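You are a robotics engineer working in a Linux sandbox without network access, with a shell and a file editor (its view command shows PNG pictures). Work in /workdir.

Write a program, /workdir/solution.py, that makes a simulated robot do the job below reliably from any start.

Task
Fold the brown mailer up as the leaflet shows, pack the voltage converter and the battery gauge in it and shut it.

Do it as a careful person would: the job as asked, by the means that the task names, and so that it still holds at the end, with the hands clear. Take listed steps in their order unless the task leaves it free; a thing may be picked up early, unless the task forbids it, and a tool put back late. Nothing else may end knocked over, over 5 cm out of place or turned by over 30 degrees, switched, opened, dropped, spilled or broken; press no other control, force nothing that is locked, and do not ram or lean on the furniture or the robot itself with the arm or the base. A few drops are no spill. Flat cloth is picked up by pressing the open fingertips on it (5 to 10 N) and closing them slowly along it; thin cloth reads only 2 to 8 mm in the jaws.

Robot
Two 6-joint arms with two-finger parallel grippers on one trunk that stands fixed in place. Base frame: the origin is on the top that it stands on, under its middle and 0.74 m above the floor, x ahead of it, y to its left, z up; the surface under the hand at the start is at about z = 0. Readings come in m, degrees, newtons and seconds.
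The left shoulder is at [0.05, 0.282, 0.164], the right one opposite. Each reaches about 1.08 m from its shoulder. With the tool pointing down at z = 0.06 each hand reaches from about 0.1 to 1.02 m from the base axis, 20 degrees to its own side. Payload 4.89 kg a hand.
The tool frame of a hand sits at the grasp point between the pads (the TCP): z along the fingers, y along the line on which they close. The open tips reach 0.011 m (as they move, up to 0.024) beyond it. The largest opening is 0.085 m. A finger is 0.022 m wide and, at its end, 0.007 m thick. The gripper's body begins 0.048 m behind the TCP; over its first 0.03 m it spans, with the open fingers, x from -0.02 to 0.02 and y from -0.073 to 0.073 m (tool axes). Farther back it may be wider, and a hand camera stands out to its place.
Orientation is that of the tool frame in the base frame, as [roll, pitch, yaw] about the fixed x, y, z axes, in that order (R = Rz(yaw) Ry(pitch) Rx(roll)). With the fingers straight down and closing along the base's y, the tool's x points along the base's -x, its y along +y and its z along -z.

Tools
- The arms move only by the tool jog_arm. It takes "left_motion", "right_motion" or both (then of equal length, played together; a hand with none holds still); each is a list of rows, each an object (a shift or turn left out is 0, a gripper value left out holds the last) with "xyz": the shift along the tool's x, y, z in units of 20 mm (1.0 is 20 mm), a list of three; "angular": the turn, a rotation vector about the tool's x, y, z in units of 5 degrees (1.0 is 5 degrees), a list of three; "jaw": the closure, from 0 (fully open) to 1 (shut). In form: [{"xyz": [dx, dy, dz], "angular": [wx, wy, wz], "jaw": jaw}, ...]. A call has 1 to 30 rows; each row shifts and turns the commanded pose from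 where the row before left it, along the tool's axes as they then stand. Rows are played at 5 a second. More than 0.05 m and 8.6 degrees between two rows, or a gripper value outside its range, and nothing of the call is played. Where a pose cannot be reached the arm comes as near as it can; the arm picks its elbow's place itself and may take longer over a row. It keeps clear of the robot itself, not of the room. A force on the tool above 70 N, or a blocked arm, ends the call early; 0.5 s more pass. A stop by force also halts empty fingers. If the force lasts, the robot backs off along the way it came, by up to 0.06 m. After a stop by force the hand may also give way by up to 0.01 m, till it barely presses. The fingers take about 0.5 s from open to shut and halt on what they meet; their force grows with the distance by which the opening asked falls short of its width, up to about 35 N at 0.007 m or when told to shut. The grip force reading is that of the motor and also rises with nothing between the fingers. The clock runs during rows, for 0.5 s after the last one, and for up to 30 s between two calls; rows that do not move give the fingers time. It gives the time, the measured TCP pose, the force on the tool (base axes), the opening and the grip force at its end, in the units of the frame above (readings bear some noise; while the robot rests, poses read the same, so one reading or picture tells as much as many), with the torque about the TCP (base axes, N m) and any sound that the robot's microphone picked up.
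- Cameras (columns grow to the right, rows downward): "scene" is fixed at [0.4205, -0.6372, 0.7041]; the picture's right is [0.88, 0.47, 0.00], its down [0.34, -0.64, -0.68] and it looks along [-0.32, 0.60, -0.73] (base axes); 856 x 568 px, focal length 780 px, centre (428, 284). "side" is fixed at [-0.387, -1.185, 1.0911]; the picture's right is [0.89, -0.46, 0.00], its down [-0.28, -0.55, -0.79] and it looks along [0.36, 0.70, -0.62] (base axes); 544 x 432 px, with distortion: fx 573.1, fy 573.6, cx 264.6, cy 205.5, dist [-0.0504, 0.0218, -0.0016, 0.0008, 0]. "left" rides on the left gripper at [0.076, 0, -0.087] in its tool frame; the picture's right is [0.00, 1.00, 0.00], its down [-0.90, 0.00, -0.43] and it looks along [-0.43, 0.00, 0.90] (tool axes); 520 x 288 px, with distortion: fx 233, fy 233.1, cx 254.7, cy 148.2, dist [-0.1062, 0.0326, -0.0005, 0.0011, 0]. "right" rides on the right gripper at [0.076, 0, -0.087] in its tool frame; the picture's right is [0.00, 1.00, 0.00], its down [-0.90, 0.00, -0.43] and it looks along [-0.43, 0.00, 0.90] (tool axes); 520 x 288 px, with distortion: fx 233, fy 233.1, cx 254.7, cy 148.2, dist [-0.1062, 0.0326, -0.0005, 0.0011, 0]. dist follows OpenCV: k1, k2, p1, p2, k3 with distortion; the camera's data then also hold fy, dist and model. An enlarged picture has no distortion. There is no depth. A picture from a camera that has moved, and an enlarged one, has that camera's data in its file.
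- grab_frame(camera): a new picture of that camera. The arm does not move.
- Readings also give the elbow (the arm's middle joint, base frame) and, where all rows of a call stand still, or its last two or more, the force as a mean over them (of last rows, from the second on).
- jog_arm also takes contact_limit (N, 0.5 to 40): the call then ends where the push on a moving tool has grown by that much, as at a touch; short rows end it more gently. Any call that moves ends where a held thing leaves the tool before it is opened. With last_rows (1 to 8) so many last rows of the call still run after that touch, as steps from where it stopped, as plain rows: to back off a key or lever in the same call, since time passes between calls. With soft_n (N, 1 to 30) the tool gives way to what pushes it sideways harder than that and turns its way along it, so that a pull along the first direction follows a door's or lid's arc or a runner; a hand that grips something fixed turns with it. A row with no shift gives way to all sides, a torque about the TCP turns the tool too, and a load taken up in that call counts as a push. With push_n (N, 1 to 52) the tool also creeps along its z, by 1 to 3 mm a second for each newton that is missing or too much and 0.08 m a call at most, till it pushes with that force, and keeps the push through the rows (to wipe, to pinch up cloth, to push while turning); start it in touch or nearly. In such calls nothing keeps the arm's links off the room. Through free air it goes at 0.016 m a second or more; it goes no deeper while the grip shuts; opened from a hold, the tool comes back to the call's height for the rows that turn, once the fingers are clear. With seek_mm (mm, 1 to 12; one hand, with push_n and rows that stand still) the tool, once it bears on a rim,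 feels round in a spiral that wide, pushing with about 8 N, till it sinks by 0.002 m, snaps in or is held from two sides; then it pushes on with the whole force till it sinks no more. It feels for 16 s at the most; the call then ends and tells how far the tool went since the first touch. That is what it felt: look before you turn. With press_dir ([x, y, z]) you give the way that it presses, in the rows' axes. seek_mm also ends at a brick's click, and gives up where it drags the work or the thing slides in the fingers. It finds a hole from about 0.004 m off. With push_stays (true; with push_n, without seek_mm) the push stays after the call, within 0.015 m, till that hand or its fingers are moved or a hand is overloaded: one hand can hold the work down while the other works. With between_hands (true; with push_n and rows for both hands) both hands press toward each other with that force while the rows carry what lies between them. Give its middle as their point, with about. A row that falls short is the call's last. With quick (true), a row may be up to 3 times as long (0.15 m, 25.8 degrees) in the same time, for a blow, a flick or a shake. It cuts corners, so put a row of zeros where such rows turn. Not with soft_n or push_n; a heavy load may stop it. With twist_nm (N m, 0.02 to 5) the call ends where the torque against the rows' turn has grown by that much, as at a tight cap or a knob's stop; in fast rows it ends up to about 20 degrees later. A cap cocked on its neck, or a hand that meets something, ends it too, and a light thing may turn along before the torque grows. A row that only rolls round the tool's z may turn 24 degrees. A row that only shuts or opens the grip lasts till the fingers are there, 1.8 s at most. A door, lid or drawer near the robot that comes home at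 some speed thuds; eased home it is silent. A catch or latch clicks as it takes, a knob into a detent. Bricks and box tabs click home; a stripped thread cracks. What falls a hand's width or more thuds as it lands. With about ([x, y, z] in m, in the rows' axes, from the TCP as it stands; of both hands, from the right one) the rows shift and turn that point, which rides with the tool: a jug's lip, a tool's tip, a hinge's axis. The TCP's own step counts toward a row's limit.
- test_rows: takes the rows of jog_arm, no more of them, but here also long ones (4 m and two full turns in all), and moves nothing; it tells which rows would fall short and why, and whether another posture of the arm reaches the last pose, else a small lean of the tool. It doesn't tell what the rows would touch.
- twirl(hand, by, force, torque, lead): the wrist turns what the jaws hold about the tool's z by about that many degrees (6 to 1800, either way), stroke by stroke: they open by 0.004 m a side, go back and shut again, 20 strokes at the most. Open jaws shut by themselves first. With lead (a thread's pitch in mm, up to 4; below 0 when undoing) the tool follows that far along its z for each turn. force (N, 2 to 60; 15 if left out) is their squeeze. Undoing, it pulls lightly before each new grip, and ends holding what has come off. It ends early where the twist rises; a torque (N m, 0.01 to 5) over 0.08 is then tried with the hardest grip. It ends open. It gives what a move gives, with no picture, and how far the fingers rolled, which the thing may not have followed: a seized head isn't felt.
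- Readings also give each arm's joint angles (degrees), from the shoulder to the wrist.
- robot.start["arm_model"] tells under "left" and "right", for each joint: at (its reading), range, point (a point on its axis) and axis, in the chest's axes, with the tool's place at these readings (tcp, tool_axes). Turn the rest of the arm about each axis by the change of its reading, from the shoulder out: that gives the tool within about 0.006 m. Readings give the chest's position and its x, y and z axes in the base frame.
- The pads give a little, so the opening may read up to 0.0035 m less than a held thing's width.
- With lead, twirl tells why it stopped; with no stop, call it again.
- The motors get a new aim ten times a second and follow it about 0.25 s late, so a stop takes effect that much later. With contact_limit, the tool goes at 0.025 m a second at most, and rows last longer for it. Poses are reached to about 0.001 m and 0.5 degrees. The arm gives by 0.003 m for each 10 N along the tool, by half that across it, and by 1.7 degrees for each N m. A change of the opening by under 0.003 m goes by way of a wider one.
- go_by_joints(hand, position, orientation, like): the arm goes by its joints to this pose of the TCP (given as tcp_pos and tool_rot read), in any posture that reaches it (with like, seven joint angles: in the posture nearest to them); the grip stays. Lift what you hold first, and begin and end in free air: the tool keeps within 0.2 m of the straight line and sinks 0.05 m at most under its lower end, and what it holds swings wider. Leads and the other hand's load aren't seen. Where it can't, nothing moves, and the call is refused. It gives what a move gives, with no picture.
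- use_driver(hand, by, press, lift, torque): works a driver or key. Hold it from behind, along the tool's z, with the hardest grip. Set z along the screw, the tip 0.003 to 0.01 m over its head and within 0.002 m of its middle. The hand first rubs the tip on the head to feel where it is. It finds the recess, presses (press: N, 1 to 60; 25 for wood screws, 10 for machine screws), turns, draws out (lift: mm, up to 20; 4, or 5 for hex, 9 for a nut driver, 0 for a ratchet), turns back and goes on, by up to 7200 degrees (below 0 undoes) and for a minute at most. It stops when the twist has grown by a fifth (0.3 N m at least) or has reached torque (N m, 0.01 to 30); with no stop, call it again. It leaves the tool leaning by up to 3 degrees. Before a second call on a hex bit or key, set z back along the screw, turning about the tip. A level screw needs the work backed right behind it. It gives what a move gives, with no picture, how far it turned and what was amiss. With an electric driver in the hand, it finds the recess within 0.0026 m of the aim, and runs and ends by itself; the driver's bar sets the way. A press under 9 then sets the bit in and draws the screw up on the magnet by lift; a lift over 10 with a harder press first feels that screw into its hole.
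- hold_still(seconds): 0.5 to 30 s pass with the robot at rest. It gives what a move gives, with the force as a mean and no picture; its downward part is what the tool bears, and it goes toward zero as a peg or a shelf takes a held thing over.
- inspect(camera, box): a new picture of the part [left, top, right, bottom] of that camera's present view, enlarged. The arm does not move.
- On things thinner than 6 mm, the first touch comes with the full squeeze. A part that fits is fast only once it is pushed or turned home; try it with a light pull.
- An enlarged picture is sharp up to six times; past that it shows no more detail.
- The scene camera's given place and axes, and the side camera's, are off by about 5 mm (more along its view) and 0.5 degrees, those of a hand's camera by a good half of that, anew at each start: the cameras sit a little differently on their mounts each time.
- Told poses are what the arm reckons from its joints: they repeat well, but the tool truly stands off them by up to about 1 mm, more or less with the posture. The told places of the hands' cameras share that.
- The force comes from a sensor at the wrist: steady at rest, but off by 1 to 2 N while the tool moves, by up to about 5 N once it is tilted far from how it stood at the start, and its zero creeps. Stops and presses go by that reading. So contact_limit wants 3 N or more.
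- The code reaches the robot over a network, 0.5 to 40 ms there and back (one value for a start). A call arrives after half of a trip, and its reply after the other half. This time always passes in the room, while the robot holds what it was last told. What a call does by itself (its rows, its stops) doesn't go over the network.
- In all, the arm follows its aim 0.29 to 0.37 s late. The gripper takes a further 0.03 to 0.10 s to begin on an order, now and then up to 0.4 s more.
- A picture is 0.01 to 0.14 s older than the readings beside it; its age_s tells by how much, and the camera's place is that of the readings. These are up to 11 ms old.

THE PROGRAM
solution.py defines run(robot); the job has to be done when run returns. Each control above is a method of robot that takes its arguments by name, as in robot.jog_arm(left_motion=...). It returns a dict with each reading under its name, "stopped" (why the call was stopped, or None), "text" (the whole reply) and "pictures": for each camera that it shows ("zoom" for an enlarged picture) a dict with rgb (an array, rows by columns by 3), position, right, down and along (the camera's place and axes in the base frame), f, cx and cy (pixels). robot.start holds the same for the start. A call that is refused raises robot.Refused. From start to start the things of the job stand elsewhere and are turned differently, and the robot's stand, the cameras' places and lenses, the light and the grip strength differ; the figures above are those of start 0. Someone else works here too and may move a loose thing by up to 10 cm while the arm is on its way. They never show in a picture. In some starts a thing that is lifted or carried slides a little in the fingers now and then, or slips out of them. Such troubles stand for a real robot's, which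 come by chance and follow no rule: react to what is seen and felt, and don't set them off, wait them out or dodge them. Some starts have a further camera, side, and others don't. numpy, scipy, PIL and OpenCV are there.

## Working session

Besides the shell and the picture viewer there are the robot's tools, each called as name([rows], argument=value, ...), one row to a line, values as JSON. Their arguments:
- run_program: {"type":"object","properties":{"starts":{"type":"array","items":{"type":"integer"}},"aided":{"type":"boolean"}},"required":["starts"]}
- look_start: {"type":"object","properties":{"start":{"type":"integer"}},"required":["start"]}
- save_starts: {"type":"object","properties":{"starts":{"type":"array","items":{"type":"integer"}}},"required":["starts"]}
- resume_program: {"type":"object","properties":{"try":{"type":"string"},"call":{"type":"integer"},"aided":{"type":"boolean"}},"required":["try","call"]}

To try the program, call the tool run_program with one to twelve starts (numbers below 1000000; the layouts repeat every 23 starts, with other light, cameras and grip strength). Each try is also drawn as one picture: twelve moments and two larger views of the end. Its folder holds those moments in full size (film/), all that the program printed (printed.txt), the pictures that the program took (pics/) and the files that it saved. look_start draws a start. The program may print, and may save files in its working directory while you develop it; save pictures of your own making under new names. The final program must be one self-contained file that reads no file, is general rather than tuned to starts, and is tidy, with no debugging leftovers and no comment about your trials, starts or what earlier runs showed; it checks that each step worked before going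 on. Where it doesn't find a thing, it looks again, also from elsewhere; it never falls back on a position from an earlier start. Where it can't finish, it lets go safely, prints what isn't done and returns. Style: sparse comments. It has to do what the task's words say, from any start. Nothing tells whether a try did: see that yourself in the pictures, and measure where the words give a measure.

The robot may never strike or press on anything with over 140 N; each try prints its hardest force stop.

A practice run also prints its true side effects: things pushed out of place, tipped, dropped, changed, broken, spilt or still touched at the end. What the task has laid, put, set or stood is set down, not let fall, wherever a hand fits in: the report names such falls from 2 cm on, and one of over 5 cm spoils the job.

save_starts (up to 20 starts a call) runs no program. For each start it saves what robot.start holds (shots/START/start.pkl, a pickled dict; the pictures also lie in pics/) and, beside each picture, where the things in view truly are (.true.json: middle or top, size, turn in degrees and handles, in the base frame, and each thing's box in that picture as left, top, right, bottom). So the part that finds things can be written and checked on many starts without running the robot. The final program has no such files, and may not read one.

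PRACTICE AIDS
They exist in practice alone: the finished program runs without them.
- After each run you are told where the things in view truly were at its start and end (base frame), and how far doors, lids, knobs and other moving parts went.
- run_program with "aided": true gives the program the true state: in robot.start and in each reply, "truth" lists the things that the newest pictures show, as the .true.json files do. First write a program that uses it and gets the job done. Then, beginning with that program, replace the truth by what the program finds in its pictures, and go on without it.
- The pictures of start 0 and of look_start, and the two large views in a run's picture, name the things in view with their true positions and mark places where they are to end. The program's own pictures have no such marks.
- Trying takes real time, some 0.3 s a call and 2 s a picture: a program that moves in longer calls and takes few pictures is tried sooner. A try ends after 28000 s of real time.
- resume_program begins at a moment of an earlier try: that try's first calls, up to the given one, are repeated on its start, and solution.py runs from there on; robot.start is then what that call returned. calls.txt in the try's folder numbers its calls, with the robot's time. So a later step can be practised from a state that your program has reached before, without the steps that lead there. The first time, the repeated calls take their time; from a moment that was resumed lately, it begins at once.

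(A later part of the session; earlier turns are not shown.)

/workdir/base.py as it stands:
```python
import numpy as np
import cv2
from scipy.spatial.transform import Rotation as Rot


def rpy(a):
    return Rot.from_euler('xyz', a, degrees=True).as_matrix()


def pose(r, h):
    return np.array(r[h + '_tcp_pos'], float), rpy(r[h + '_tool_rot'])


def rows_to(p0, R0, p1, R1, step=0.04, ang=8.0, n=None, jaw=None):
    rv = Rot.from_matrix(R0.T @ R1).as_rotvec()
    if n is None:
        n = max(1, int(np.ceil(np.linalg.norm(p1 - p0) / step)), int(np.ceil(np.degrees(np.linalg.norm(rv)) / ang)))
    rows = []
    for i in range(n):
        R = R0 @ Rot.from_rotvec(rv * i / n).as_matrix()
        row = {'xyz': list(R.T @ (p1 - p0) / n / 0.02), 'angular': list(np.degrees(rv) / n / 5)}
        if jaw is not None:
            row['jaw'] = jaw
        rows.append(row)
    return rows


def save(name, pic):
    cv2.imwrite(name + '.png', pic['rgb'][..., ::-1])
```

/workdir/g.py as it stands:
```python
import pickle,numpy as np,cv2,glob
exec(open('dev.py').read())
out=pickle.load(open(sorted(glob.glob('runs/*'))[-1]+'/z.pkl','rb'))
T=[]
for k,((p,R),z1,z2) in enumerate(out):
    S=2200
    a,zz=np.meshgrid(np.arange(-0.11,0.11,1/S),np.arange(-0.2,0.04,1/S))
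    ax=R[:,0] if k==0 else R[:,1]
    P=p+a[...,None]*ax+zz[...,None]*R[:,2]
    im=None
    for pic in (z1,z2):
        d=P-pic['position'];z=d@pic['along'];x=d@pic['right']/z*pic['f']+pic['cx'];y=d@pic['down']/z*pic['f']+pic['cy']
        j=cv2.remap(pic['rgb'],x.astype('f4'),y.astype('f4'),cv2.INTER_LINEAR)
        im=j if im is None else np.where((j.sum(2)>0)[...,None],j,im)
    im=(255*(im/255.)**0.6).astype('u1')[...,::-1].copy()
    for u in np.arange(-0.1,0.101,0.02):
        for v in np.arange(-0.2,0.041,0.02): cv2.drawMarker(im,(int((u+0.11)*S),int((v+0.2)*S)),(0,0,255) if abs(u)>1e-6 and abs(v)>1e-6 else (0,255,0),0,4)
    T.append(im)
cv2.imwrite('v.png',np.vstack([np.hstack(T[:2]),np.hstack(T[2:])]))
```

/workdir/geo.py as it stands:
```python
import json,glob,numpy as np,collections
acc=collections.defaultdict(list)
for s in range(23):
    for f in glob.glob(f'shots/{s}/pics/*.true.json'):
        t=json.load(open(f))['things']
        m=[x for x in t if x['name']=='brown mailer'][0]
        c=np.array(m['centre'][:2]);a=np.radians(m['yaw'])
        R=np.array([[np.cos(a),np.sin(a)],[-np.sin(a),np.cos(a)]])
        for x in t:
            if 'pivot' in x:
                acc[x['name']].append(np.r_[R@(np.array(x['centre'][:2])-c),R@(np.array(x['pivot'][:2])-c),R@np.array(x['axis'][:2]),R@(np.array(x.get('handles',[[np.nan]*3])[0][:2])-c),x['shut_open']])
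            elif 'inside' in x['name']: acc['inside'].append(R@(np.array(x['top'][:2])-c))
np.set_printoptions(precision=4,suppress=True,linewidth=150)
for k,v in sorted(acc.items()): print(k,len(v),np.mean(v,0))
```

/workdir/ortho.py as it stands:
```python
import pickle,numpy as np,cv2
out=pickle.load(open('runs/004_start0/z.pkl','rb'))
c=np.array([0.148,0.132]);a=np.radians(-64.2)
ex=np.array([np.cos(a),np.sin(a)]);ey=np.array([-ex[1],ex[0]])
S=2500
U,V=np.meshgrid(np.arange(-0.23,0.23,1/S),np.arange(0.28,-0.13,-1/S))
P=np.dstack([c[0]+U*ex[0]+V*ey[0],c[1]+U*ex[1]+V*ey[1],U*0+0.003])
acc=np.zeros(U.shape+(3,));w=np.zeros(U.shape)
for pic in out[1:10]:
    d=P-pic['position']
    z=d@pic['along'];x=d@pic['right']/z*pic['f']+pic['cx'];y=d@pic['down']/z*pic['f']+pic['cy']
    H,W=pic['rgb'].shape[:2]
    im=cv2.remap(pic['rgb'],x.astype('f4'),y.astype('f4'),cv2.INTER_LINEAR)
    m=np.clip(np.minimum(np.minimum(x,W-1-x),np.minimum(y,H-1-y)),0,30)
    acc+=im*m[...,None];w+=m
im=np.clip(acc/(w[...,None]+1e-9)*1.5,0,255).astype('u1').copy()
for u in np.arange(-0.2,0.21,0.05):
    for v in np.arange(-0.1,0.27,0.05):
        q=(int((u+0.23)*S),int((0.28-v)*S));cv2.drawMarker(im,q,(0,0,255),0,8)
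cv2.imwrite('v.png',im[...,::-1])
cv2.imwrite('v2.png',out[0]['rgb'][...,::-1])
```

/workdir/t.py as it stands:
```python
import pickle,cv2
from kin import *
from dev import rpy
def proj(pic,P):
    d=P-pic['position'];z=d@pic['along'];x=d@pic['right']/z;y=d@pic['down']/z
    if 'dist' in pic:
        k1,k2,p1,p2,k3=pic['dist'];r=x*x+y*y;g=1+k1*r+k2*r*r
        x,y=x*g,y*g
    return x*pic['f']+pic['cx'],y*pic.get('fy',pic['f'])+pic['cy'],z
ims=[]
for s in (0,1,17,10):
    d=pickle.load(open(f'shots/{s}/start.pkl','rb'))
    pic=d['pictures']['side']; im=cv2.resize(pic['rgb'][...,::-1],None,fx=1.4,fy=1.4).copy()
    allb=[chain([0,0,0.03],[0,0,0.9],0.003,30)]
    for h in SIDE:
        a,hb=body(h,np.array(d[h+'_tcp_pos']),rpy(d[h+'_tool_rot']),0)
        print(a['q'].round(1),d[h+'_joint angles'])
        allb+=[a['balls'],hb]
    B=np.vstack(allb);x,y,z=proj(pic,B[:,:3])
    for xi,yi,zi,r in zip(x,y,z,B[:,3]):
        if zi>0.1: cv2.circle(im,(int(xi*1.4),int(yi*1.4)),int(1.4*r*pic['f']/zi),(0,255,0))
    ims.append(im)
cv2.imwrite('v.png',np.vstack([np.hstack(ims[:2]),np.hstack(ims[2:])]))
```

run_program(starts=[1,2,3])

```text
start 1: the program ran to its end; ended at 23 s after 12 calls; force stops 0; side effects: none; picture: runs/016_start1/film.png
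truly, at the start (base frame, m): brown mailer middle [0.217, -0.124, 0.002], turned 110.0 degrees; voltage converter middle [0.095, 0.209, 0.012], turned -68.0 degrees; brown mailer inside top [0.214, -0.125, 0.003], turned 110.0 degrees; battery gauge middle [0.33, 0.281, 0.009], turned 140.0 degrees; brown mailer left front ear middle [0.328, -0.198, 0.002], turned to -0.0 degrees (shut 90.0, open 0.0); brown mailer front wall middle [0.293, -0.097, 0.002], turned to 0.0 degrees (shut 90.0, open 0.0); brown mailer left inner wall middle [0.279, -0.296, 0.002], turned to -0.0 degrees (shut 90.0, open 0.0); brown mailer left wall top middle [0.268, -0.266, 0.002], turned to -0.0 degrees (shut 90.0, open 0.0)
truly, at the end (base frame, m): brown mailer middle [0.217, -0.124, 0.002], turned 110.0 degrees; voltage converter middle [0.095, 0.209, 0.012], turned -68.0 degrees; brown mailer inside top [0.214, -0.125, 0.003], turned 110.0 degrees; battery gauge middle [0.33, 0.281, 0.009], turned 140.0 degrees; brown mailer front wall middle [0.293, -0.097, 0.002], turned to 0.0 degrees (shut 90.0, open 0.0); brown mailer left front ear middle [0.328, -0.198, 0.002], turned to -0.0 degrees (shut 90.0, open 0.0); brown mailer left outer wall middle [0.257, -0.235, 0.002], turned to -0.0 degrees (shut 90.0, open 0.0); brown mailer left wall top middle [0.268, -0.266, 0.002], turned to -0.0 degrees (shut 90.0, open 0.0); brown mailer left inner wall middle [0.279, -0.296, 0.002], turned to -0.0 degrees (shut 90.0, open 0.0); brown mailer left back ear middle [0.178, -0.251, 0.002], turned to 0.0 degrees (shut 90.0, open 0.0); brown mailer back wall middle [0.141, -0.151, 0.002], turned to -0.0 degrees (shut 90.0, open 0.0); brown mailer right front ear middle [0.256, 0.004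, 0.002], turned to -0.0 degrees (shut 90.0, open 0.0); brown mailer right outer wall middle [0.178, -0.012, 0.002], turned to -0.0 degrees (shut 90.0, open 0.0); brown mailer right wall top middle [0.167, 0.019, 0.002], turned to -0.0 degrees (shut 90.0, open 0.0); brown mailer right back ear middle [0.106, -0.049, 0.002], turned to 0.0 degrees (shut 90.0, open 0.0); brown mailer left lid wing middle [0.099, -0.27, 0.002], turned to 0.0 degrees (shut 90.0, open 0.0)
truly, parts that move: brown mailer left front ear turns from 90 (shut) to 0 (open) degrees: -0 at the start, -0 to -0 on the way, -0 at the end; brown mailer front wall turns from 90 (shut) to 0 (open) degrees: 0 at the start, 0 to 0 on the way, 0 at the end; brown mailer left inner wall turns from 90 (shut) to 0 (open) degrees: -0 at the start, -0 to -0 on the way, -0 at the end; brown mailer left wall top turns from 90 (shut) to 0 (open) degrees: -0 at the start, -0 to -0 on the way, -0 at the end; brown mailer left outer wall turns from 90 (shut) to 0 (open) degrees: -0 at the start, -0 to -0 on the way, -0 at the end; brown mailer left back ear turns from 90 (shut) to 0 (open) degrees: 0 at the start, 0 to 0 on the way, 0 at the end; brown mailer back wall turns from 90 (shut) to 0 (open) degrees: -0 at the start, -0 to -0 on the way, -0 at the end; brown mailer right front ear turns from 90 (shut) to 0 (open) degrees: -0 at the start, -0 to -0 on the way, -0 at the end
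0 -0.06 right hand would fall short: row 14, 15, 16, 17, 18, 19, 20, 21 (row 14: the arm would meet the robot's body; short by 0.017 m and 0.0 degrees; another posture of the arm reaches the last pose)
0 -0.1 every row is in reach
0 -0.14 every row is in reach
0 -0.18 right hand would fall short: row 10, 11, 12, 13, 14, 15, 16, 17, 18, 19, 20, 21 (row 10: the arm would meet the robot's body; short by 0.014 m and 0.0 degrees; another posture of the arm reaches the last pose)
0 -0.22 right hand would fall short: row 6, 7, 8, 9, 10, 11, 12, 13, 14, 15, 16, 17, 18, 19, 20, 21 (row 6: the arm would meet the robot's body; short by 0.013 m and 0.0 degrees; another posture of the arm reaches the last pose)
90 -0.06 right hand would fall short: row 14, 15, 16, 17, 18, 19, 20, 21 (row 14: the arm would meet the robot's body; short by 0.015 m and 0.0 degrees; another posture of the arm reaches the last pose)
90 -0.1 every row is in reach
90 -0.14 every row is in reach
90 -0.18 right hand would fall short: row 10, 11, 12, 13, 14, 15, 16, 17, 18, 19, 20, 21 (row 10: the arm would meet the robot's body; short by 0.014 m and 0.0 degrees; another posture of the arm reaches the last pose)
90 -0.22 right hand would fall short: row 6, 7, 8, 9, 10, 11, 12, 13, 14, 15, 16, 17, 18, 19, 20, 21 (row 6: the arm would meet the robot's body; short by 0.013 m and 0.0 degrees; another posture of the arm reaches the last pose)
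dict_keys(['stopped', 'text', 'right hand would fall short', 'pictures']) 3.863129138946533 1798054648.4714696
1798054657.2099085

start 2: the program ran to its end; ended at 24 s after 12 calls; force stops 0; side effects: none; picture: runs/016_start2/film.png
truly, at the start (base frame, m): brown mailer middle [0.159, -0.083, 0.002], turned 74.0 degrees; voltage converter middle [0.089, 0.209, 0.012], turned 3.0 degrees; brown mailer inside top [0.155, -0.082, 0.003], turned 74.0 degrees; battery gauge middle [0.221, 0.349, 0.009], turned 39.0 degrees; brass thumb nut middle [0.115, 0.962, 0.11], turned 90.0 degrees; motor end cover middle [0.115, 1.0, 0.092], turned 90.0 degrees; burnt brushplate middle [0.1, 0.81, 0.008], turned 102.0 degrees; brass thumb nut middle [0.115, 1.038, 0.11], turned 90.0 degrees; brown mailer right front ear middle [0.265, -0.001, 0.002], turned to -0.0 degrees (shut 90.0, open 0.0); brown mailer front wall middle [0.237, -0.105, 0.002], turned to 0.0 degrees (shut 90.0, open 0.0)
truly, at the end (base frame, m): brown mailer middle [0.159, -0.083, 0.002], turned 74.0 degrees; voltage converter middle [0.089, 0.209, 0.012], turned 3.0 degrees; brown mailer inside top [0.155, -0.082, 0.003], turned 74.0 degrees; battery gauge middle [0.221, 0.349, 0.009], turned 39.0 degrees; brown mailer front wall middle [0.237, -0.105, 0.002], turned to 0.0 degrees (shut 90.0, open 0.0); brown mailer left front ear middle [0.207, -0.208, 0.002], turned to 0.0 degrees (shut 90.0, open 0.0); brown mailer right front ear middle [0.265, -0.001, 0.002], turned to -0.0 degrees (shut 90.0, open 0.0); brown mailer left outer wall middle [0.127, -0.197, 0.002], turned to 0.0 degrees (shut 90.0, open 0.0); brown mailer left wall top middle [0.118, -0.228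, 0.002], turned to 0.0 degrees (shut 90.0, open 0.0); brown mailer right outer wall middle [0.191, 0.031, 0.002], turned to -0.0 degrees (shut 90.0, open 0.0); brown mailer left inner wall middle [0.11, -0.259, 0.002], turned to 0.0 degrees (shut 90.0, open 0.0); brown mailer right wall top middle [0.2, 0.062, 0.002], turned to 0.0 degrees (shut 90.0, open 0.0); brown mailer back wall middle [0.081, -0.061, 0.002], turned to 0.0 degrees (shut 90.0, open 0.0); brown mailer left back ear middle [0.053, -0.165, 0.002], turned to 0.0 degrees (shut 90.0, open 0.0); brown mailer right inner wall middle [0.208, 0.093, 0.002], turned to 0.0 degrees (shut 90.0, open 0.0); brown mailer right back ear middle [0.111, 0.042, 0.002], turned to -0.0 degrees (shut 90.0, open 0.0)
truly, parts that move: brown mailer right front ear turns from 90 (shut) to 0 (open) degrees: -0 at the start, -0 to -0 on the way, -0 at the end; brown mailer front wall turns from 90 (shut) to 0 (open) degrees: 0 at the start, 0 to 0 on the way, 0 at the end; brown mailer left front ear turns from 90 (shut) to 0 (open) degrees: 0 at the start, 0 to 0 on the way, 0 at the end; brown mailer left outer wall turns from 90 (shut) to 0 (open) degrees: 0 at the start, 0 to 0 on the way, 0 at the end; brown mailer left wall top turns from 90 (shut) to 0 (open) degrees: 0 at the start, 0 to 0 on the way, 0 at the end; brown mailer right outer wall turns from 90 (shut) to 0 (open) degrees: -0 at the start, -0 to -0 on the way, -0 at the end; brown mailer left inner wall turns from 90 (shut) to 0 (open) degrees: 0 at the start, 0 to 0 on the way, 0 at the end; brown mailer right wall top turns from 90 (shut) to 0 (open) degrees: 0 at the start, 0 to 0 on the way, 0 at the end
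0 -0.06 right hand would fall short: row 14, 15, 16, 17, 18, 19, 20, 21 (row 14: the arm would meet the robot's body; short by 0.016 m and 0.0 degrees; another posture of the arm reaches the last pose)
0 -0.1 every row is in reach
0 -0.14 every row is in reach
0 -0.18 right hand would fall short: row 10, 11, 12, 13, 14, 15, 16, 17, 18, 19, 20, 21 (row 10: the arm would meet the robot's body; short by 0.018 m and 0.0 degrees; another posture of the arm reaches the last pose)
0 -0.22 right hand would fall short: row 6, 7, 8, 9, 10, 11, 12, 13, 14, 15, 16, 17, 18, 19, 20, 21 (row 6: the arm would meet the robot's body; short by 0.014 m and 0.0 degrees; another posture of the arm reaches the last pose)
90 -0.06 right hand would fall short: row 14, 15, 16, 17, 18, 19, 20, 21 (row 14: the arm would meet the robot's body; short by 0.014 m and 0.0 degrees; another posture of the arm reaches the last pose)
90 -0.1 every row is in reach
90 -0.14 every row is in reach
90 -0.18 right hand would fall short: row 10, 11, 12, 13, 14, 15, 16, 17, 18, 19, 20, 21 (row 10: the arm would meet the robot's body; short by 0.018 m and 0.0 degrees; another posture of the arm reaches the last pose)
90 -0.22 right hand would fall short: row 6, 7, 8, 9, 10, 11, 12, 13, 14, 15, 16, 17, 18, 19, 20, 21 (row 6: the arm would meet the robot's body; short by 0.014 m and 0.0 degrees; another posture of the arm reaches the last pose)
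dict_keys(['stopped', 'text', 'right hand would fall short', 'pictures']) 4.060599088668823 1798054649.000879
1798054657.9446378

start 3: the program ran to its end; ended at 23 s after 12 calls; force stops 0; side effects: none; picture: runs/016_start3/film.png
truly, at the start (base frame, m): brown mailer middle [0.226, -0.02, 0.002], turned 69.0 degrees; voltage converter middle [0.269, 0.182, 0.011], turned 172.0 degrees; brown mailer inside top [0.222, -0.019, 0.003], turned 69.0 degrees; battery gauge middle [0.224, 0.34, 0.009], turned -95.0 degrees; brass thumb nut middle [0.115, 0.962, 0.11], turned 90.0 degrees; burnt brushplate middle [0.1, 0.81, 0.008], turned 102.0 degrees; brown mailer right front ear middle [0.339, 0.052, 0.002], turned to -0.0 degrees (shut 90.0, open 0.0); motor end cover middle [0.115, 1.0, 0.092], turned 90.0 degrees; brown mailer front wall middle [0.301, -0.049, 0.002], turned to -0.0 degrees (shut 90.0, open 0.0); brass thumb nut middle [0.115, 1.038, 0.11], turned 90.0 degrees; brown mailer right wall top middle [0.28, 0.121, 0.002], turned to -0.0 degrees (shut 90.0, open 0.0); brown mailer right outer wall middle [0.268, 0.09, 0.002], turned to 0.0 degrees (shut 90.0, open 0.0); brown mailer right inner wall middle [0.292, 0.151, 0.002], turned to -0.0 degrees (shut 90.0, open 0.0)
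truly, at the end (base frame, m): brown mailer middle [0.226, -0.02, 0.002], turned 69.0 degrees; voltage converter middle [0.269, 0.182, 0.011], turned 172.0 degrees; brown mailer inside top [0.222, -0.019, 0.003], turned 69.0 degrees; battery gauge middle [0.224, 0.34, 0.009], turned -95.0 degrees; brown mailer left front ear middle [0.262, -0.149, 0.002], turned to -0.0 degrees (shut 90.0, open 0.0); brown mailer front wall middle [0.301, -0.049, 0.002], turned to -0.0 degrees (shut 90.0, open 0.0); brown mailer left outer wall middle [0.184, -0.13, 0.002], turned to -0.0 degrees (shut 90.0, open 0.0); brown mailer left wall top middle [0.172, -0.161, 0.002], turned to -0.0 degrees (shut 90.0, open 0.0); brown mailer left inner wall middle [0.16, -0.191, 0.002], turned to -0.0 degrees (shut 90.0, open 0.0); brown mailer left back ear middle [0.113, -0.092, 0.002], turned to 0.0 degrees (shut 90.0, open 0.0); brown mailer right front ear middle [0.339, 0.052, 0.002], turned to -0.0 degrees (shut 90.0, open 0.0); brown mailer back wall middle [0.15, 0.009, 0.002], turned to 0.0 degrees (shut 90.0, open 0.0); brown mailer right outer wall middle [0.268, 0.09, 0.002], turned to 0.0 degrees (shut 90.0, open 0.0); brown mailer right wall top middle [0.28, 0.121, 0.002], turned to -0.0 degrees (shut 90.0, open 0.0); brown mailer left lid wing middle [0.041, -0.054, 0.002], turned to 0.0 degrees (shut 90.0, open 0.0); brown mailer right back ear middle [0.19, 0.109, 0.002], turned to 0.0 degrees (shut 90.0, open 0.0)
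truly, parts that move: brown mailer right front ear turns from 90 (shut) to 0 (open) degrees: -0 at the start, -0 to -0 on the way, -0 at the end; brown mailer front wall turns from 90 (shut) to 0 (open) degrees: -0 at the start, -0 to -0 on the way, -0 at the end; brown mailer right wall top turns from 90 (shut) to 0 (open) degrees: -0 at the start, -0 to -0 on the way, -0 at the end; brown mailer right outer wall turns from 90 (shut) to 0 (open) degrees: 0 at the start, 0 to 0 on the way, 0 at the end; brown mailer right inner wall turns from 90 (shut) to 0 (open) degrees: -0 at the start, -0 to -0 on the way, -0 at the end; brown mailer left front ear turns from 90 (shut) to 0 (open) degrees: -0 at the start, -0 to -0 on the way, -0 at the end; brown mailer left outer wall turns from 90 (shut) to 0 (open) degrees: -0 at the start, -0 to -0 on the way, -0 at the end; brown mailer left wall top turns from 90 (shut) to 0 (open) degrees: -0 at the start, -0 to -0 on the way, -0 at the end
0 -0.06 right hand would fall short: row 14, 15, 16, 17, 18, 19, 20, 21 (row 14: the arm would meet the robot's body; short by 0.016 m and 0.0 degrees; another posture of the arm reaches the last pose)
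0 -0.1 every row is in reach
0 -0.14 every row is in reach
0 -0.18 right hand would fall short: row 10, 11, 12, 13, 14, 15, 16, 17, 18, 19, 20, 21 (row 10: the arm would meet the robot's body; short by 0.019 m and 0.0 degrees; another posture of the arm reaches the last pose)
0 -0.22 right hand would fall short: row 6, 7, 8, 9, 10, 11, 12, 13, 14, 15, 16, 17, 18, 19, 20, 21 (row 6: the arm would meet the robot's body; short by 0.014 m and 0.0 degrees; another posture of the arm reaches the last pose)
90 -0.06 right hand would fall short: row 14, 15, 16, 17, 18, 19, 20, 21 (row 14: the arm would meet the robot's body; short by 0.014 m and 0.0 degrees; another posture of the arm reaches the last pose)
90 -0.1 every row is in reach
90 -0.14 every row is in reach
90 -0.18 right hand would fall short: row 10, 11, 12, 13, 14, 15, 16, 17, 18, 19, 20, 21 (row 10: the arm would meet the robot's body; short by 0.019 m and 0.0 degrees; another posture of the arm reaches the last pose)
90 -0.22 right hand would fall short: row 6, 7, 8, 9, 10, 11, 12, 13, 14, 15, 16, 17, 18, 19, 20, 21 (row 6: the arm would meet the robot's body; short by 0.014 m and 0.0 degrees; another posture of the arm reaches the last pose)
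dict_keys(['stopped', 'text', 'right hand would fall short', 'pictures']) 3.9167702198028564 1798054648.7533846
1798054657.4248033
```

```bash
cd /workdir; mkdir -p src old; mv base.py g.py geo.py ortho.py summ.py kin.py t.py m?.png old/
cat > src/10_geometry.py <<'EOF'
"""Folds the roll-end mailer, packs the converter and the gauge in it and shuts it."""
import cv2
import numpy as np
from scipy import ndimage
from scipy.optimize import least_squares
from scipy.spatial import cKDTree
from scipy.spatial.distance import cdist
from scipy.spatial.transform import Rotation

SIDE = {'left': 1, 'right': -1}
OTHER = {'left': 'right', 'right': 'left'}


class Trouble(Exception):
    pass


def vec(*values):
    return np.array(values, float)


X, Y, Z = np.eye(3)


def unit(v):
    return v / np.linalg.norm(v)


def turn(axis, degrees):
    return cv2.Rodrigues(unit(axis) * np.radians(degrees))[0]


def cos(degrees):
    return np.cos(np.radians(degrees))


def sin(degrees):
    return np.sin(np.radians(degrees))


def wrap(degrees, period=360):
    return (degrees + period / 2) % period - period / 2


def rotvec(R):
    return Rotation.from_matrix(R).as_rotvec()


def upright(x, lean=0, toward=X):
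    """Tool axes: fingers down, camera toward x, then the wrist leaned toward a direction."""
    x = unit(vec(x[0], x[1], 0))
    return turn(np.cross(Z, toward), lean) @ np.column_stack([x, np.cross(x, Z), -Z])


def reach_of(jaw):
    """How far the fingertips stand beyond the TCP."""
    return 0.011 + 0.0132 * (1 - (1 - jaw) ** 2)


def jaw_for(opening):
    return float(np.clip(1 - opening / 0.085, 0, 1))


def pose_at(point, R, local, jaw=1.0):
    """The pose (position, axes, jaw) that brings a point of the tool to a place."""
    return point - R @ local, R, jaw


def between(a, b, step=0.04, swing=8.0, extra_roll=0):
    """Poses that lead from a to b; the roll about the tool's z may go the long way round."""
    axis = np.cross(a[1][:, 2], b[1][:, 2])
    tilt = np.degrees(np.arctan2(np.linalg.norm(axis), a[1][:, 2] @ b[1][:, 2]))
    axis = axis if tilt > 1e-6 else Z
    rest = (turn(axis, tilt) @ a[1]).T @ b[1]
    roll = np.degrees(np.arctan2(rest[1, 0], rest[0, 0]))
    roll -= np.sign(roll) * extra_roll
    n = int(max(1, np.ceil(np.linalg.norm(b[0] - a[0]) / step), np.ceil(np.hypot(tilt, roll) / swing)))
    return [(a[0] + (b[0] - a[0]) * t, turn(axis, tilt * t) @ a[1] @ turn(Z, roll * t), a[2] + (b[2] - a[2]) * t)
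            for t in np.arange(1, n + 1) / n]


def through(poses, **limits):
    return [p for a, b in zip(poses, poses[1:]) for p in between(a, b, **limits)]


def shifted(pose, shift):
    return pose[0] + shift, pose[1], pose[2]


# ---- the robot as balls (x, y, z, radius)

def chain(a, b, radius, n):
    t = np.linspace(0, 1, n)[:, None]
    return np.column_stack([a + (b - a) * t, np.full(n, radius)])


POST = np.vstack([chain(vec(0, 0, 0.015), vec(0, 0, 0.035), 0.046, 2), chain(vec(-0.06, 0, 0.09), vec(0.035, 0, 0.09), 0.034, 5),
                  chain(vec(0, 0, 0.1), vec(-0.12, 0, 0.8), 0.023, 28)])
FINGER_BALLS = 6


def hand_balls(pose):
    """The first FINGER_BALLS balls are the pads."""
    p, R, jaw = pose
    w, tip = 0.0425 * (1 - jaw), reach_of(jaw)
    finger = [(0.005, w + 0.003, tip - 0.007, 0.006), (-0.005, w + 0.003, tip - 0.007, 0.006), (0, w + 0.004, tip - 0.019, 0.011),
              (0, w + 0.008, tip - 0.034, 0.013), (0, 0.016 + 0.85 * w, tip - 0.05, 0.015), (0, 0.03 + 0.6 * w, -0.042, 0.017),
              (0, 0.045 + 0.24 * w, -0.062, 0.019), (0, 0.02, -0.068, 0.022), (0, 0.025, -0.09, 0.022)]
    balls = [(x, s * y, z, r) for x, y, z, r in finger for s in (1, -1)]
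    balls += [(-0.038, 0, -0.096, 0.02), (-0.038, 0, -0.112, 0.02), (0.082, 0, -0.098, 0.026), (0.05, 0, -0.115, 0.014)]
    balls += [(0, 0, z, 0.04) for z in (-0.125, -0.15, -0.18, -0.21, -0.242, -0.265)]
    balls = np.array(balls)
    balls[:, :3] = p + balls[:, :3] @ R.T
    return balls


def arm_posture(hand, pose):
    """The balls of the arm's upper and lower part and its last joint's angle, or None out of reach."""
    p, R = pose[:2]
    s = SIDE[hand]
    shoulder, wrist = vec(0.06, 0.42 * s, 0.164), p - 0.242 * R[:, 2]
    d = wrist - shoulder
    if np.hypot(d[0], d[1]) < 0.17:
        return None
    pan = np.arctan2(d[1], d[0]) + s * np.arcsin(0.134 / np.hypot(d[0], d[1]))
    ahead = vec(np.cos(pan), np.sin(pan), 0)
    inward = s * vec(ahead[1], -ahead[0], 0)
    link = s * np.cross(inward, R[:, 2])
    if np.linalg.norm(link) < 0.4:
        return None
    link = unit(link)
    bend = wrist - 0.1 * link
    x, z = (bend - shoulder) @ ahead, bend[2] - shoulder[2]
    span, last = np.hypot(x, z), np.degrees(np.arctan2(-s * R[:, 1] @ link, -R[:, 0] @ link))
    if not 0.17 < span < 0.79 or abs(last) > 171:
        return None
    lift = np.arctan2(x, z) - np.arccos((span ** 2 + 0.425 ** 2 - 0.392 ** 2) / (2 * 0.425 * span))
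    elbow = shoulder + 0.425 * (np.sin(lift) * ahead + np.cos(lift) * Z)
    upper = [chain(shoulder - 0.1 * Z, shoulder + 0.02 * Z, 0.065, 3), chain(shoulder + 0.06 * inward, shoulder + 0.158 * inward, 0.06, 3),
             chain(shoulder + 0.138 * inward, elbow + 0.138 * inward, 0.052, 9), chain(elbow + 0.15 * inward, elbow + 0.02 * inward, 0.057, 4)]
    lower = [chain(elbow + 0.007 * inward, bend - 0.127 * inward, 0.041, 10), chain(bend - 0.147 * inward, bend, 0.042, 5),
             chain(bend - 0.02 * link, wrist, 0.042, 4)]
    return np.vstack(upper), np.vstack(lower), last


def all_balls(hand, pose):
    arm = arm_posture(hand, pose)
    return np.vstack([hand_balls(pose), *(arm[:2] if arm else ())])


def gap(a, b):
    if not len(b):
        return 1.0
    return (cdist(a[:, :3], b[:, :3]) - a[:, 3:] - b[:, 3]).min()


def clearance(hand, path, hard, soft=(), bodies=()):
    """The least room along a path. The pads may touch what is soft; bodies are the other arm's."""
    least, before = 1.0, None
    for pose in path:
        arm = arm_posture(hand, pose)
        if arm is None or (before is not None and abs(arm[2] - before) > 90):
            return -1.0
        before = arm[2]
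        own = hand_balls(pose)
        moving = np.vstack([own, arm[1]])
        least = min(least, gap(own, arm[0]), gap(np.vstack([moving, arm[0]]), POST), gap(moving, hard),
                    gap(moving[FINGER_BALLS:], soft), gap(np.vstack([moving, arm[0]]), bodies) - 0.005,
                    (moving[FINGER_BALLS:, 2] - moving[FINGER_BALLS:, 3]).min() + 0.005)
    return least


# ---- the mailer: u along its length, v toward the lid, from the middle of its floor

CARD = 0.003
HINGE_V, HINGE_U, EAR_U = 0.0515, 0.088, 0.085


def mirrored(half):
    return half + [(-u, v) for u, v in half[::-1]]


def make_panels():
    """name: (parent, distance of the hinge from the middle, outward direction, outline in the flat blank)."""
    notch = [(0.011 * cos(a), -0.111 + 0.011 * sin(a)) for a in (0, 30, 60)]
    corner = [(0.0524 + 0.02 * cos(a), 0.243 + 0.02 * sin(a)) for a in (0, 30, 60, 90)]
    panels = {'floor': (None, 0, X, mirrored([(0.088, -0.0515), (0.088, 0.0515)])),
              'front': ('floor', HINGE_V, -Y, mirrored(notch[::-1] + [(0.085, -0.111), (0.085, -0.0515)])),
              'back': ('floor', HINGE_V, Y, mirrored([(0.085, 0.0515), (0.085, 0.11)])),
              'lid': ('back', 0.11, Y, mirrored([(0.0778, 0.11), (0.0778, 0.21)])),
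              'flap': ('lid', 0.21, Y, mirrored([(0.0724, 0.21)] + corner))}
    ear = [(0.085, 0.0545), (0.1327, 0.0545), (0.1327, 0.0935), (0.1074, 0.107), (0.085, 0.109)]
    wing = [(0.0778, 0.113), (0.0837, 0.114), (0.096, 0.12), (0.1117, 0.1335), (0.1268, 0.154), (0.1268, 0.1864), (0.0778, 0.204)]
    inner = [(0.154, 0.0486), (0.2117, 0.0455), (0.2117, 0.009), (0.2144, 0.009)]
    for s in (1, -1):
        ends = {'outer': ('floor', HINGE_U, [(0.088, -0.0529), (0.147, -0.0529), (0.147, 0.0529), (0.088, 0.0529)]),
                'top': (('outer', s), 0.147, [(0.147, -0.0529), (0.154, -0.0486), (0.154, 0.0486), (0.147, 0.0529)]),
                'inner': (('top', s), 0.154, [(u, -v) for u, v in inner] + inner[::-1]),
                'front ear': ('front', EAR_U, [(u, -v) for u, v in ear[::-1]]),
                'back ear': ('back', EAR_U, ear), 'wing': ('lid', 0.077, wing)}
        for name, (parent, hinge, outline) in ends.items():
            panels[name, s] = (parent, hinge, s * X, [(s * u, v) for u, v in outline[::s]])
    return {name: (*rest, np.array([(u, v, CARD / 2) for u, v in outline])) for name, (*rest, outline) in panels.items()}


PANELS = make_panels()


def spread(outline, step):
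    """Points on and within an outline."""
    rim = [a + (b - a) * t for a, b in zip(outline, np.roll(outline, -1, 0))
           for t in np.arange(0, 1, step / max(step, np.linalg.norm(b - a)))]
    low, high = outline.min(0), outline.max(0)
    grid = [vec(u, v, low[2]) for u in np.arange(low[0] + step, high[0], step) for v in np.arange(low[1] + step, high[1], step)]
    return np.array(rim + [p for p in grid if cv2.pointPolygonTest(outline[:, :2].astype('f4'), (p[0], p[1]), False) > 0])


PANEL_POINTS = {name: spread(panel[3], 0.012) for name, panel in PANELS.items()}


class Mailer:
    """Where the mailer lies and how far each crease is folded (degrees)."""

    def __init__(self, x, y, yaw, folds=None):
        self.centre, self.yaw, self.R = vec(x, y, 0), yaw, turn(Z, yaw)
        self.folds = dict(folds or {})
        self.u, self.v = self.R[:, 0], self.R[:, 1]

    def at(self, u, v, z):
        return self.centre + self.R @ vec(u, v, z)

    def local(self, point):
        return (point - self.centre) @ self.R

    def moved(self, x, y, yaw):
        return Mailer(x, y, yaw, self.folds)

    def folded(self, folds):
        return Mailer(*self.centre[:2], self.yaw, {**self.folds, **folds})

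    def frames(self):
        """For each panel, the turn and shift that take it from the flat blank to its place."""
        frames = {None: (self.R, self.centre)}
        for name, (parent, hinge, out, _) in PANELS.items():
            R, t = frames[parent]
            fold, pivot = turn(np.cross(out, Z), self.folds.get(name, 0)), hinge * out + CARD / 2 * Z
            frames[name] = R @ fold, t + R @ (pivot - fold @ pivot)
        return frames

    def balls(self, without=()):
        frames = self.frames()
        points = np.vstack([p @ frames[n][0].T + frames[n][1] for n, p in PANEL_POINTS.items() if n not in without])
        return np.column_stack([points, np.full(len(points), CARD / 2)])
EOF
cat > src/20_rig.py <<'EOF'


# ---- the arms

class Rig:
    """Keeps the commanded poses and turns paths of poses into rows."""

    def __init__(self, robot):
        self.robot, self.reading = robot, robot.start
        self.aim = {h: (*self.measured(h), jaw_for(robot.start[h + '_opening'])) for h in SIDE}

    def measured(self, hand):
        return vec(*self.reading[hand + '_tcp_pos']), Rotation.from_euler('xyz', self.reading[hand + '_tool_rot'], True).as_matrix()

    def force(self, hand):
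        return vec(*self.reading[hand + '_force'])

    def opening(self, hand):
        return self.reading[hand + '_opening']

    def rows(self, hand, path):
        rows, (p, R, _) = [], self.aim[hand]
        for q, S, jaw in path:
            rows.append({'xyz': (R.T @ (q - p) / 0.02).tolist(), 'angular': (np.degrees(rotvec(R.T @ S)) / 5).tolist(),
                         'jaw': float(np.clip(jaw, 0, 1))})
            p, R = q, S
        return rows

    def play(self, paths, **options):
        """Plays a path for one hand or both; False if that was stopped on the way."""
        count = max(map(len, paths.values()))
        paths = {h: list(path) + [path[-1]] * (count - len(path)) for h, path in paths.items()}
        for first in range(0, count, 30):
            part = {h: path[first:first + 30] for h, path in paths.items()}
            self.reading = self.robot.jog_arm(**{h + '_motion': self.rows(h, path) for h, path in part.items()}, **options)
            self.aim.update({h: path[-1] for h, path in part.items()})
            if self.reading['stopped']:
                self.aim = {h: (*self.measured(h), self.aim[h][2]) for h in SIDE}
                return False
        return True

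    def go(self, hand, *poses, step=0.04, swing=8.0, **options):
        return self.play({hand: through([self.aim[hand], *poses], step=step, swing=swing)}, **options)

    def move(self, hand, *poses, **options):
        if not self.go(hand, *poses, **options):
            raise Trouble(f"the {hand} hand was stopped: {self.reading['stopped']}")

    def grip(self, hand, jaw, rows=2):
        self.play({hand: [(*self.aim[hand][:2], jaw)] * rows})

    def touch(self, hand, shift, force=4.0, step=0.002):
        """Moves till the tool meets something; True if it did."""
        return not self.go(hand, shifted(self.aim[hand], shift), step=step, contact_limit=force)

    def press(self, hand, force):
        """Bears down with this force till the hand is next moved."""
        pose = self.aim[hand]
        self.play({hand: [pose] * 6}, push_n=force, push_stays=True, press_dir=(pose[1].T @ -Z).tolist())
        self.aim[hand] = (*self.measured(hand), pose[2])

    def wait(self, seconds):
        self.reading = self.robot.hold_still(seconds=seconds)

    def route(self, hand, goal, hard, start=None, bodies=None):
        """The shortest path to the goal that keeps clear of everything, and its clearance."""
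        start = start or self.aim[hand]
        bodies = all_balls(OTHER[hand], self.aim[OTHER[hand]]) if bodies is None else bodies
        need = min(0.015, clearance(hand, [start], hard, bodies=bodies) - 0.003, clearance(hand, [goal], hard, bodies=bodies) - 0.003)
        best = (-2.0, None)
        for height in (0, 0.07, 0.12, 0.18, 0.25, 0.32):
            ends = [shifted(p, -p[1][:, 2] * max(0, height - p[0][2]) / max(0.8, -p[1][2, 2])) for p in (start, goal)]
            raised = [shifted(p, Z * max(0, height - p[0][2])) for p in (start, goal)]
            for a, b in (raised, ends):
                for extra, out in ((0, 0), (360, 0), (0, 0.12), (360, 0.12)):
                    middle = between(a, b, 0.03, extra_roll=extra)
                    middle = [shifted(p, X * out * sin(180 * (i + 1) / len(middle))) for i, p in enumerate(middle)]
                    path = [p for p in through([start, a], step=0.02) if height] + through([a] + middle) + [p for p in through([b, goal], step=0.02) if height]
                    room = clearance(hand, [start] + path, hard, bodies=bodies)
                    if room >= need:
                        return path, room
                    best = max(best, (room, path), key=lambda option: option[0])
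        return best[1], best[0]

    def travel(self, hand, goal, hard):
        path, room = self.route(hand, goal, hard)
        if room < -0.004:
            raise Trouble(f'the {hand} hand finds no free way')
        if not self.play({hand: path}):
            raise Trouble(f"the {hand} hand was stopped on its way: {self.reading['stopped']}")
EOF
cat > src/dev.py <<'EOF'


# ======== dev only
import time, pickle
np.set_printoptions(precision=4, suppress=True, linewidth=160)
def tname(n):
    w = n[13:].split()
    s = {'left': -1, 'right': 1}.get(w[0])
    rest = ' '.join(w[1:] if s else w)
    key = {'front wall': 'front', 'back wall': 'back', 'lid': 'lid', 'tuck flap': 'flap', 'outer wall': 'outer', 'wall top': 'top', 'inner wall': 'inner', 'lid wing': 'wing'}.get(rest, rest)
    return (key, s) if s else key
def short(k): return k if isinstance(k, str) else ''.join(w[0] for w in k[0].split()) + '+-'[k[1] < 0]
class Spy:
    """robot proxy that keeps the newest truth"""
    def __init__(s, robot):
        s._r = robot; s.start = robot.start; s.Refused = robot.Refused; s.truth = robot.start.get('truth', []); s.folds = {}; s.n = 0; s.box = None
        s._take(robot.start)
    def _take(s, r):
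        if r.get('truth'):
            s.truth = r['truth']
            for t in s.truth:
                if t['name'] == 'brown mailer': s.box = t
                elif 'now' in t and t['name'].startswith('brown mailer'): s.folds[tname(t['name'])] = t['now']
    def __getattr__(s, name):
        def f(**kw):
            r = getattr(s._r, name)(**kw); s.n += 1; s._take(r)
            if r.get('stopped'): print('   [%d] stopped: %s' % (s.n, r['stopped'][:70]))
            if name == 'jog_arm':
                extra = [l for l in r['text'].split('\n') if not l.startswith(('time', 'left_', 'right_', 'chest', 'left joints', 'right joints', 'stopped'))]
                if extra and not r.get('stopped'): print('   [%d]' % s.n, str(extra)[:200])
            return r
        return f
    def mailer(s): return Mailer(*s.box['centre'][:2], s.box['yaw'], s.folds)
    def thing(s, name): return next((t for t in s.truth if t['name'] == name), None)
def tell(rig, tag, *cams):
    s = rig.robot
    for c in cams: s.grab_frame(camera=c)
    m = s.mailer()
    print('[%d] t=%.0f %s' % (s.n, rig.reading['time'], tag), s.box['centre'], s.box['yaw'], 'tilt', s.box['tilt'], ' '.join('%s=%.0f' % (short(k), v) for k, v in s.folds.items() if abs(v) > 1.5),
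          '|', *['%s F%s' % (h[0], (rig.force(h) @ m.R).round(1)) for h in SIDE])
    return m
EOF
cat > mk.sh <<'EOF'
#!/bin/bash
cd /workdir
if [ -n "$1" ]; then cat src/[0-9]*.py src/dev.py "$1" > solution.py; else cat src/[0-9]*.py > solution.py; fi
python3 -c "import ast;ast.parse(open('/workdir/solution.py').read())"
EOF
chmod +x mk.sh; echo > e.py; ./mk.sh e.py; python3 -c "
from solution import *
t=time.time()
m=Mailer(.25,-.13,90,{'front':80});b=m.balls();print(len(b),time.time()-t)
t=time.time()
for i in range(100): c=clearance('right',[(vec(.25,-.13,.05),upright(-X),1)],b,bodies=all_balls('left',(vec(.25,.13,.05),upright(-X),1)))
print(c,(time.time()-t)/100, upright(-X))
"
```

```text
1075 0.0011942386627197266
0.02385187394718217 0.00101792573928833 [[-1.  0.  0.]
 [ 0.  1.  0.]
 [ 0.  0. -1.]]
```

```bash
cd /workdir; cat > src/50_fold.py <<'EOF'


# ---- the job

def tip_corner(R, jaw, direction):
    """The point of the fingertips' ends that lies farthest along a direction (tool frame)."""
    d = np.tanh(30 * (direction @ R))
    return vec(0.011 * d[0], (0.0425 * (1 - jaw) + 0.007) * d[1], reach_of(jaw))


def tip_at(point, R, direction, jaw=1.0):
    return pose_at(point, R, tip_corner(R, jaw, direction), jaw)


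def swept(hand, path):
    return np.vstack([all_balls(hand, pose) for pose in path[::max(1, len(path) // 8)] + path[-1:]])


class Job:
    def __init__(self, robot):
        self.rig = Rig(robot)
        self.mailer = None
        self.room = np.zeros((0, 4))
        self.floor = {hand: 0.0 for hand in SIDE}

    def obstacles(self):
        return np.vstack([self.room, self.mailer.balls()])

    def travel(self, hand, pose):
        self.rig.travel(hand, pose, self.obstacles())

    def park(self, hand):
        self.travel(hand, (vec(0.36, 0.36 * SIDE[hand], 0.3), upright(-X), self.rig.aim[hand][2]))

    def best(self, hand, options, card, bodies=()):
        """Of paths in order of liking, the first with nearly as much room as any."""
        rooms = [min(0.02, clearance(hand, path[::max(1, len(path) // 12)] + path[-1:], self.room, card, bodies)) for path in options]
        print('   room', hand, round(max(rooms), 4))
        if max(rooms) < -0.004:
            raise Trouble(f'the {hand} hand has no room to work')
        return next(i for i, room in enumerate(rooms) if room > max(rooms) - 0.002)

    def hold_down(self, hand, spots, card, work, force=30):
        """Presses the mailer on the table at one of the spots, out of the way of the other hand's work."""
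        rig, own = self.rig, SIDE[hand] * Y
        options = [[tip_at(spot, upright(turn(Z, roll) @ self.mailer.u, lean, turn(Z, way) @ own), -Z)]
                   for lean in (10, 20, 30) for way in (0, 45, -45, 90, -90) for spot in spots for roll in (0, 90, 180, 270)]
        pose, = options[self.best(hand, options, card, swept(OTHER[hand], work))]
        self.travel(hand, shifted(pose, 0.008 * Z))
        if not rig.touch(hand, -0.014 * Z):
            raise Trouble('nothing under the hand that should hold the mailer down')
        rig.press(hand, force)

    def lift_off(self, hand, height=0.02):
        self.rig.move(hand, shifted(self.rig.aim[hand], height * Z), step=0.01)

    def settled_force(self, hand, path=()):
        self.rig.play({hand: list(path) + [(list(path) or [self.rig.aim[hand]])[-1]] * 2})
        return self.rig.force(hand)

    def pry(self, hand, hinge, out, length, R, squeeze, angles):
        """Raises a flat panel by rubbing a fingertip up its edge, pressed toward the crease."""
        rig = self.rig
        self.travel(hand, tip_at(hinge + (length + 0.008) * out + 0.007 * Z, R, -out))
        ground = self.floor[hand]
        if rig.touch(hand, -0.011 * Z, step=0.0015):
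            ground = rig.aim[hand][0][2] - reach_of(1)
            print('   ground', ground, rig.force(hand))
        rig.move(hand, tip_at(hinge * vec(1, 1, 0) + (length + 0.008) * out + (ground + 0.0008) * Z, R, -out))
        zero = self.settled_force(hand)
        if not rig.touch(hand, -0.016 * out, step=0.001):
            return False
        start = rig.aim[hand]
        tip = start[0] + R @ tip_corner(R, 1, -out) - hinge
        radius, low = tip @ out, np.degrees(np.arctan2(tip[2], tip @ out))
        print('   edge', radius - length, low)
        arc = lambda a: tip_at(hinge + radius * (cos(a + low) * out + sin(a + low) * Z), R, -out)
        force, done = self.settled_force(hand) - zero, 0
        for angle in angles:
            push = force @ (cos(done) * out + sin(done) * Z)
            print('   pry', done, 'C %.1f T %.1f r %.1f' % (push, force @ (sin(done) * out - cos(done) * Z), (radius - length) * 1000))
            radius -= np.clip((squeeze - push) / 3500, -0.002, 0.003)
            force = self.settled_force(hand, [arc(a) for a in np.linspace(done, angle, 4)]) - zero
            done = angle
        rig.move(hand, shifted(rig.aim[hand], 0.012 * out), step=0.004)
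        return True
EOF
cat > e.py <<'EOF'
def run(robot):
    robot = Spy(robot); job = Job(robot); rig = job.rig
    m = job.mailer = tell(rig, 'start')
    out = -m.v; hinge = m.at(-0.035, -HINGE_V, CARD / 2)
    def stroke(x):
        return [tip_at(hinge + 0.05 * (cos(a) * out + sin(a) * Z), upright(x, 20 + a / 3.6, out) if a < 200 else 0, -out) for a in np.arange(12, 139, 6)]
    def stroke(x):
        path = []
        for a in np.arange(12, 139, 6):
            R = upright(x, max(20 + a / 9, 0) if a < 90 else 30 - (a - 90) * 0.5, out)
            n = cos(a) * Z - sin(a) * out
            path.append(tip_at(hinge + 0.05 * (cos(a) * out + sin(a) * Z) - n * CARD / 2, R, n if a > 100 else -out))
        return path
    options = [stroke(-out), stroke(out)]
    k = job.best('right', options, m.balls()); work = options[k]
    job.hold_down('left', [m.at(-0.02, 0.025, CARD), m.at(0, 0.025, CARD)], m.balls(), work)
    tell(rig, 'held')
    job.pry('right', hinge, out, 0.0595, upright([-out, out][k]), 12.5, [0, 0, 8, 16, 26, 38, 50])
    tell(rig, 'pried', 'right')
    rig.move('right', shifted(work[0], 0.02 * out))
    rig.move('right', *work, step=0.01); tell(rig, 'folded', 'right')
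    rig.wait(12); rig.move('right', *work[:8:-1], shifted(work[8], 0.02 * out)); tell(rig, 'rest', 'right')
    job.mailer = robot.mailer()
    job.park('right'); job.lift_off('left')
    m = job.mailer = tell(rig, 'lifted', 'left')
    a = m.folds['front']
    hinge = m.at(0.035, -HINGE_V, CARD / 2); along = cos(a) * out + sin(a) * Z
    options = [[pose_at(hinge + r * along, upright(x, 90 - a, out), vec(0, 0, 0.024), jaw_for(0.03)) for r in (0.075, 0.025)] for x in (m.u, -m.u)]
    path = options[job.best('left', options, m.balls())]
    job.travel('left', path[0]); rig.move('left', path[1], step=0.02); rig.grip('left', 1); m = tell(rig, 'pinched', 'left'); print(rig.opening('left'))
    g = m.moved(0.26, -0.15, 90); p, R, _ = rig.aim['left']
    rig.move('left', (g.at(*m.local(p)), g.R @ m.R.T @ R, 1), step=0.015, swing=4); m = job.mailer = tell(rig, 'moved', 'left')
    rig.grip('left', jaw_for(0.03)); job.lift_off('left', 0.05); m = job.mailer = tell(rig, 'let go', 'left')
    out = m.v; hinge = m.at(0.035, HINGE_V, CARD / 2)
    options = [[tip_at(hinge + 0.2115 * (cos(a) * out + sin(a) * Z), upright(x), -out) for a in (0.2, 20, 40)] for x in (out, -out)]
    k = job.best('right', options, m.balls()); work = options[k]
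    job.hold_down('left', [m.at(0.15, 0, CARD)], m.folded({'back': 90}).balls(), work)
    tell(rig, 'held')
    job.travel('right', shifted(work[0], 0.008 * out + 0.01 * Z))
    tell(rig, 'ready', 'right')
    job.pry('right', hinge, out, 0.2115, work[0][1], 3.5, [0, 0, 3, 6, 9, 12, 15, 18, 21, 24, 28, 32, 38, 45])
    tell(rig, 'pried', 'right', 'left', 'scene')
EOF
./mk.sh e.py
```

```text
(no output)
```

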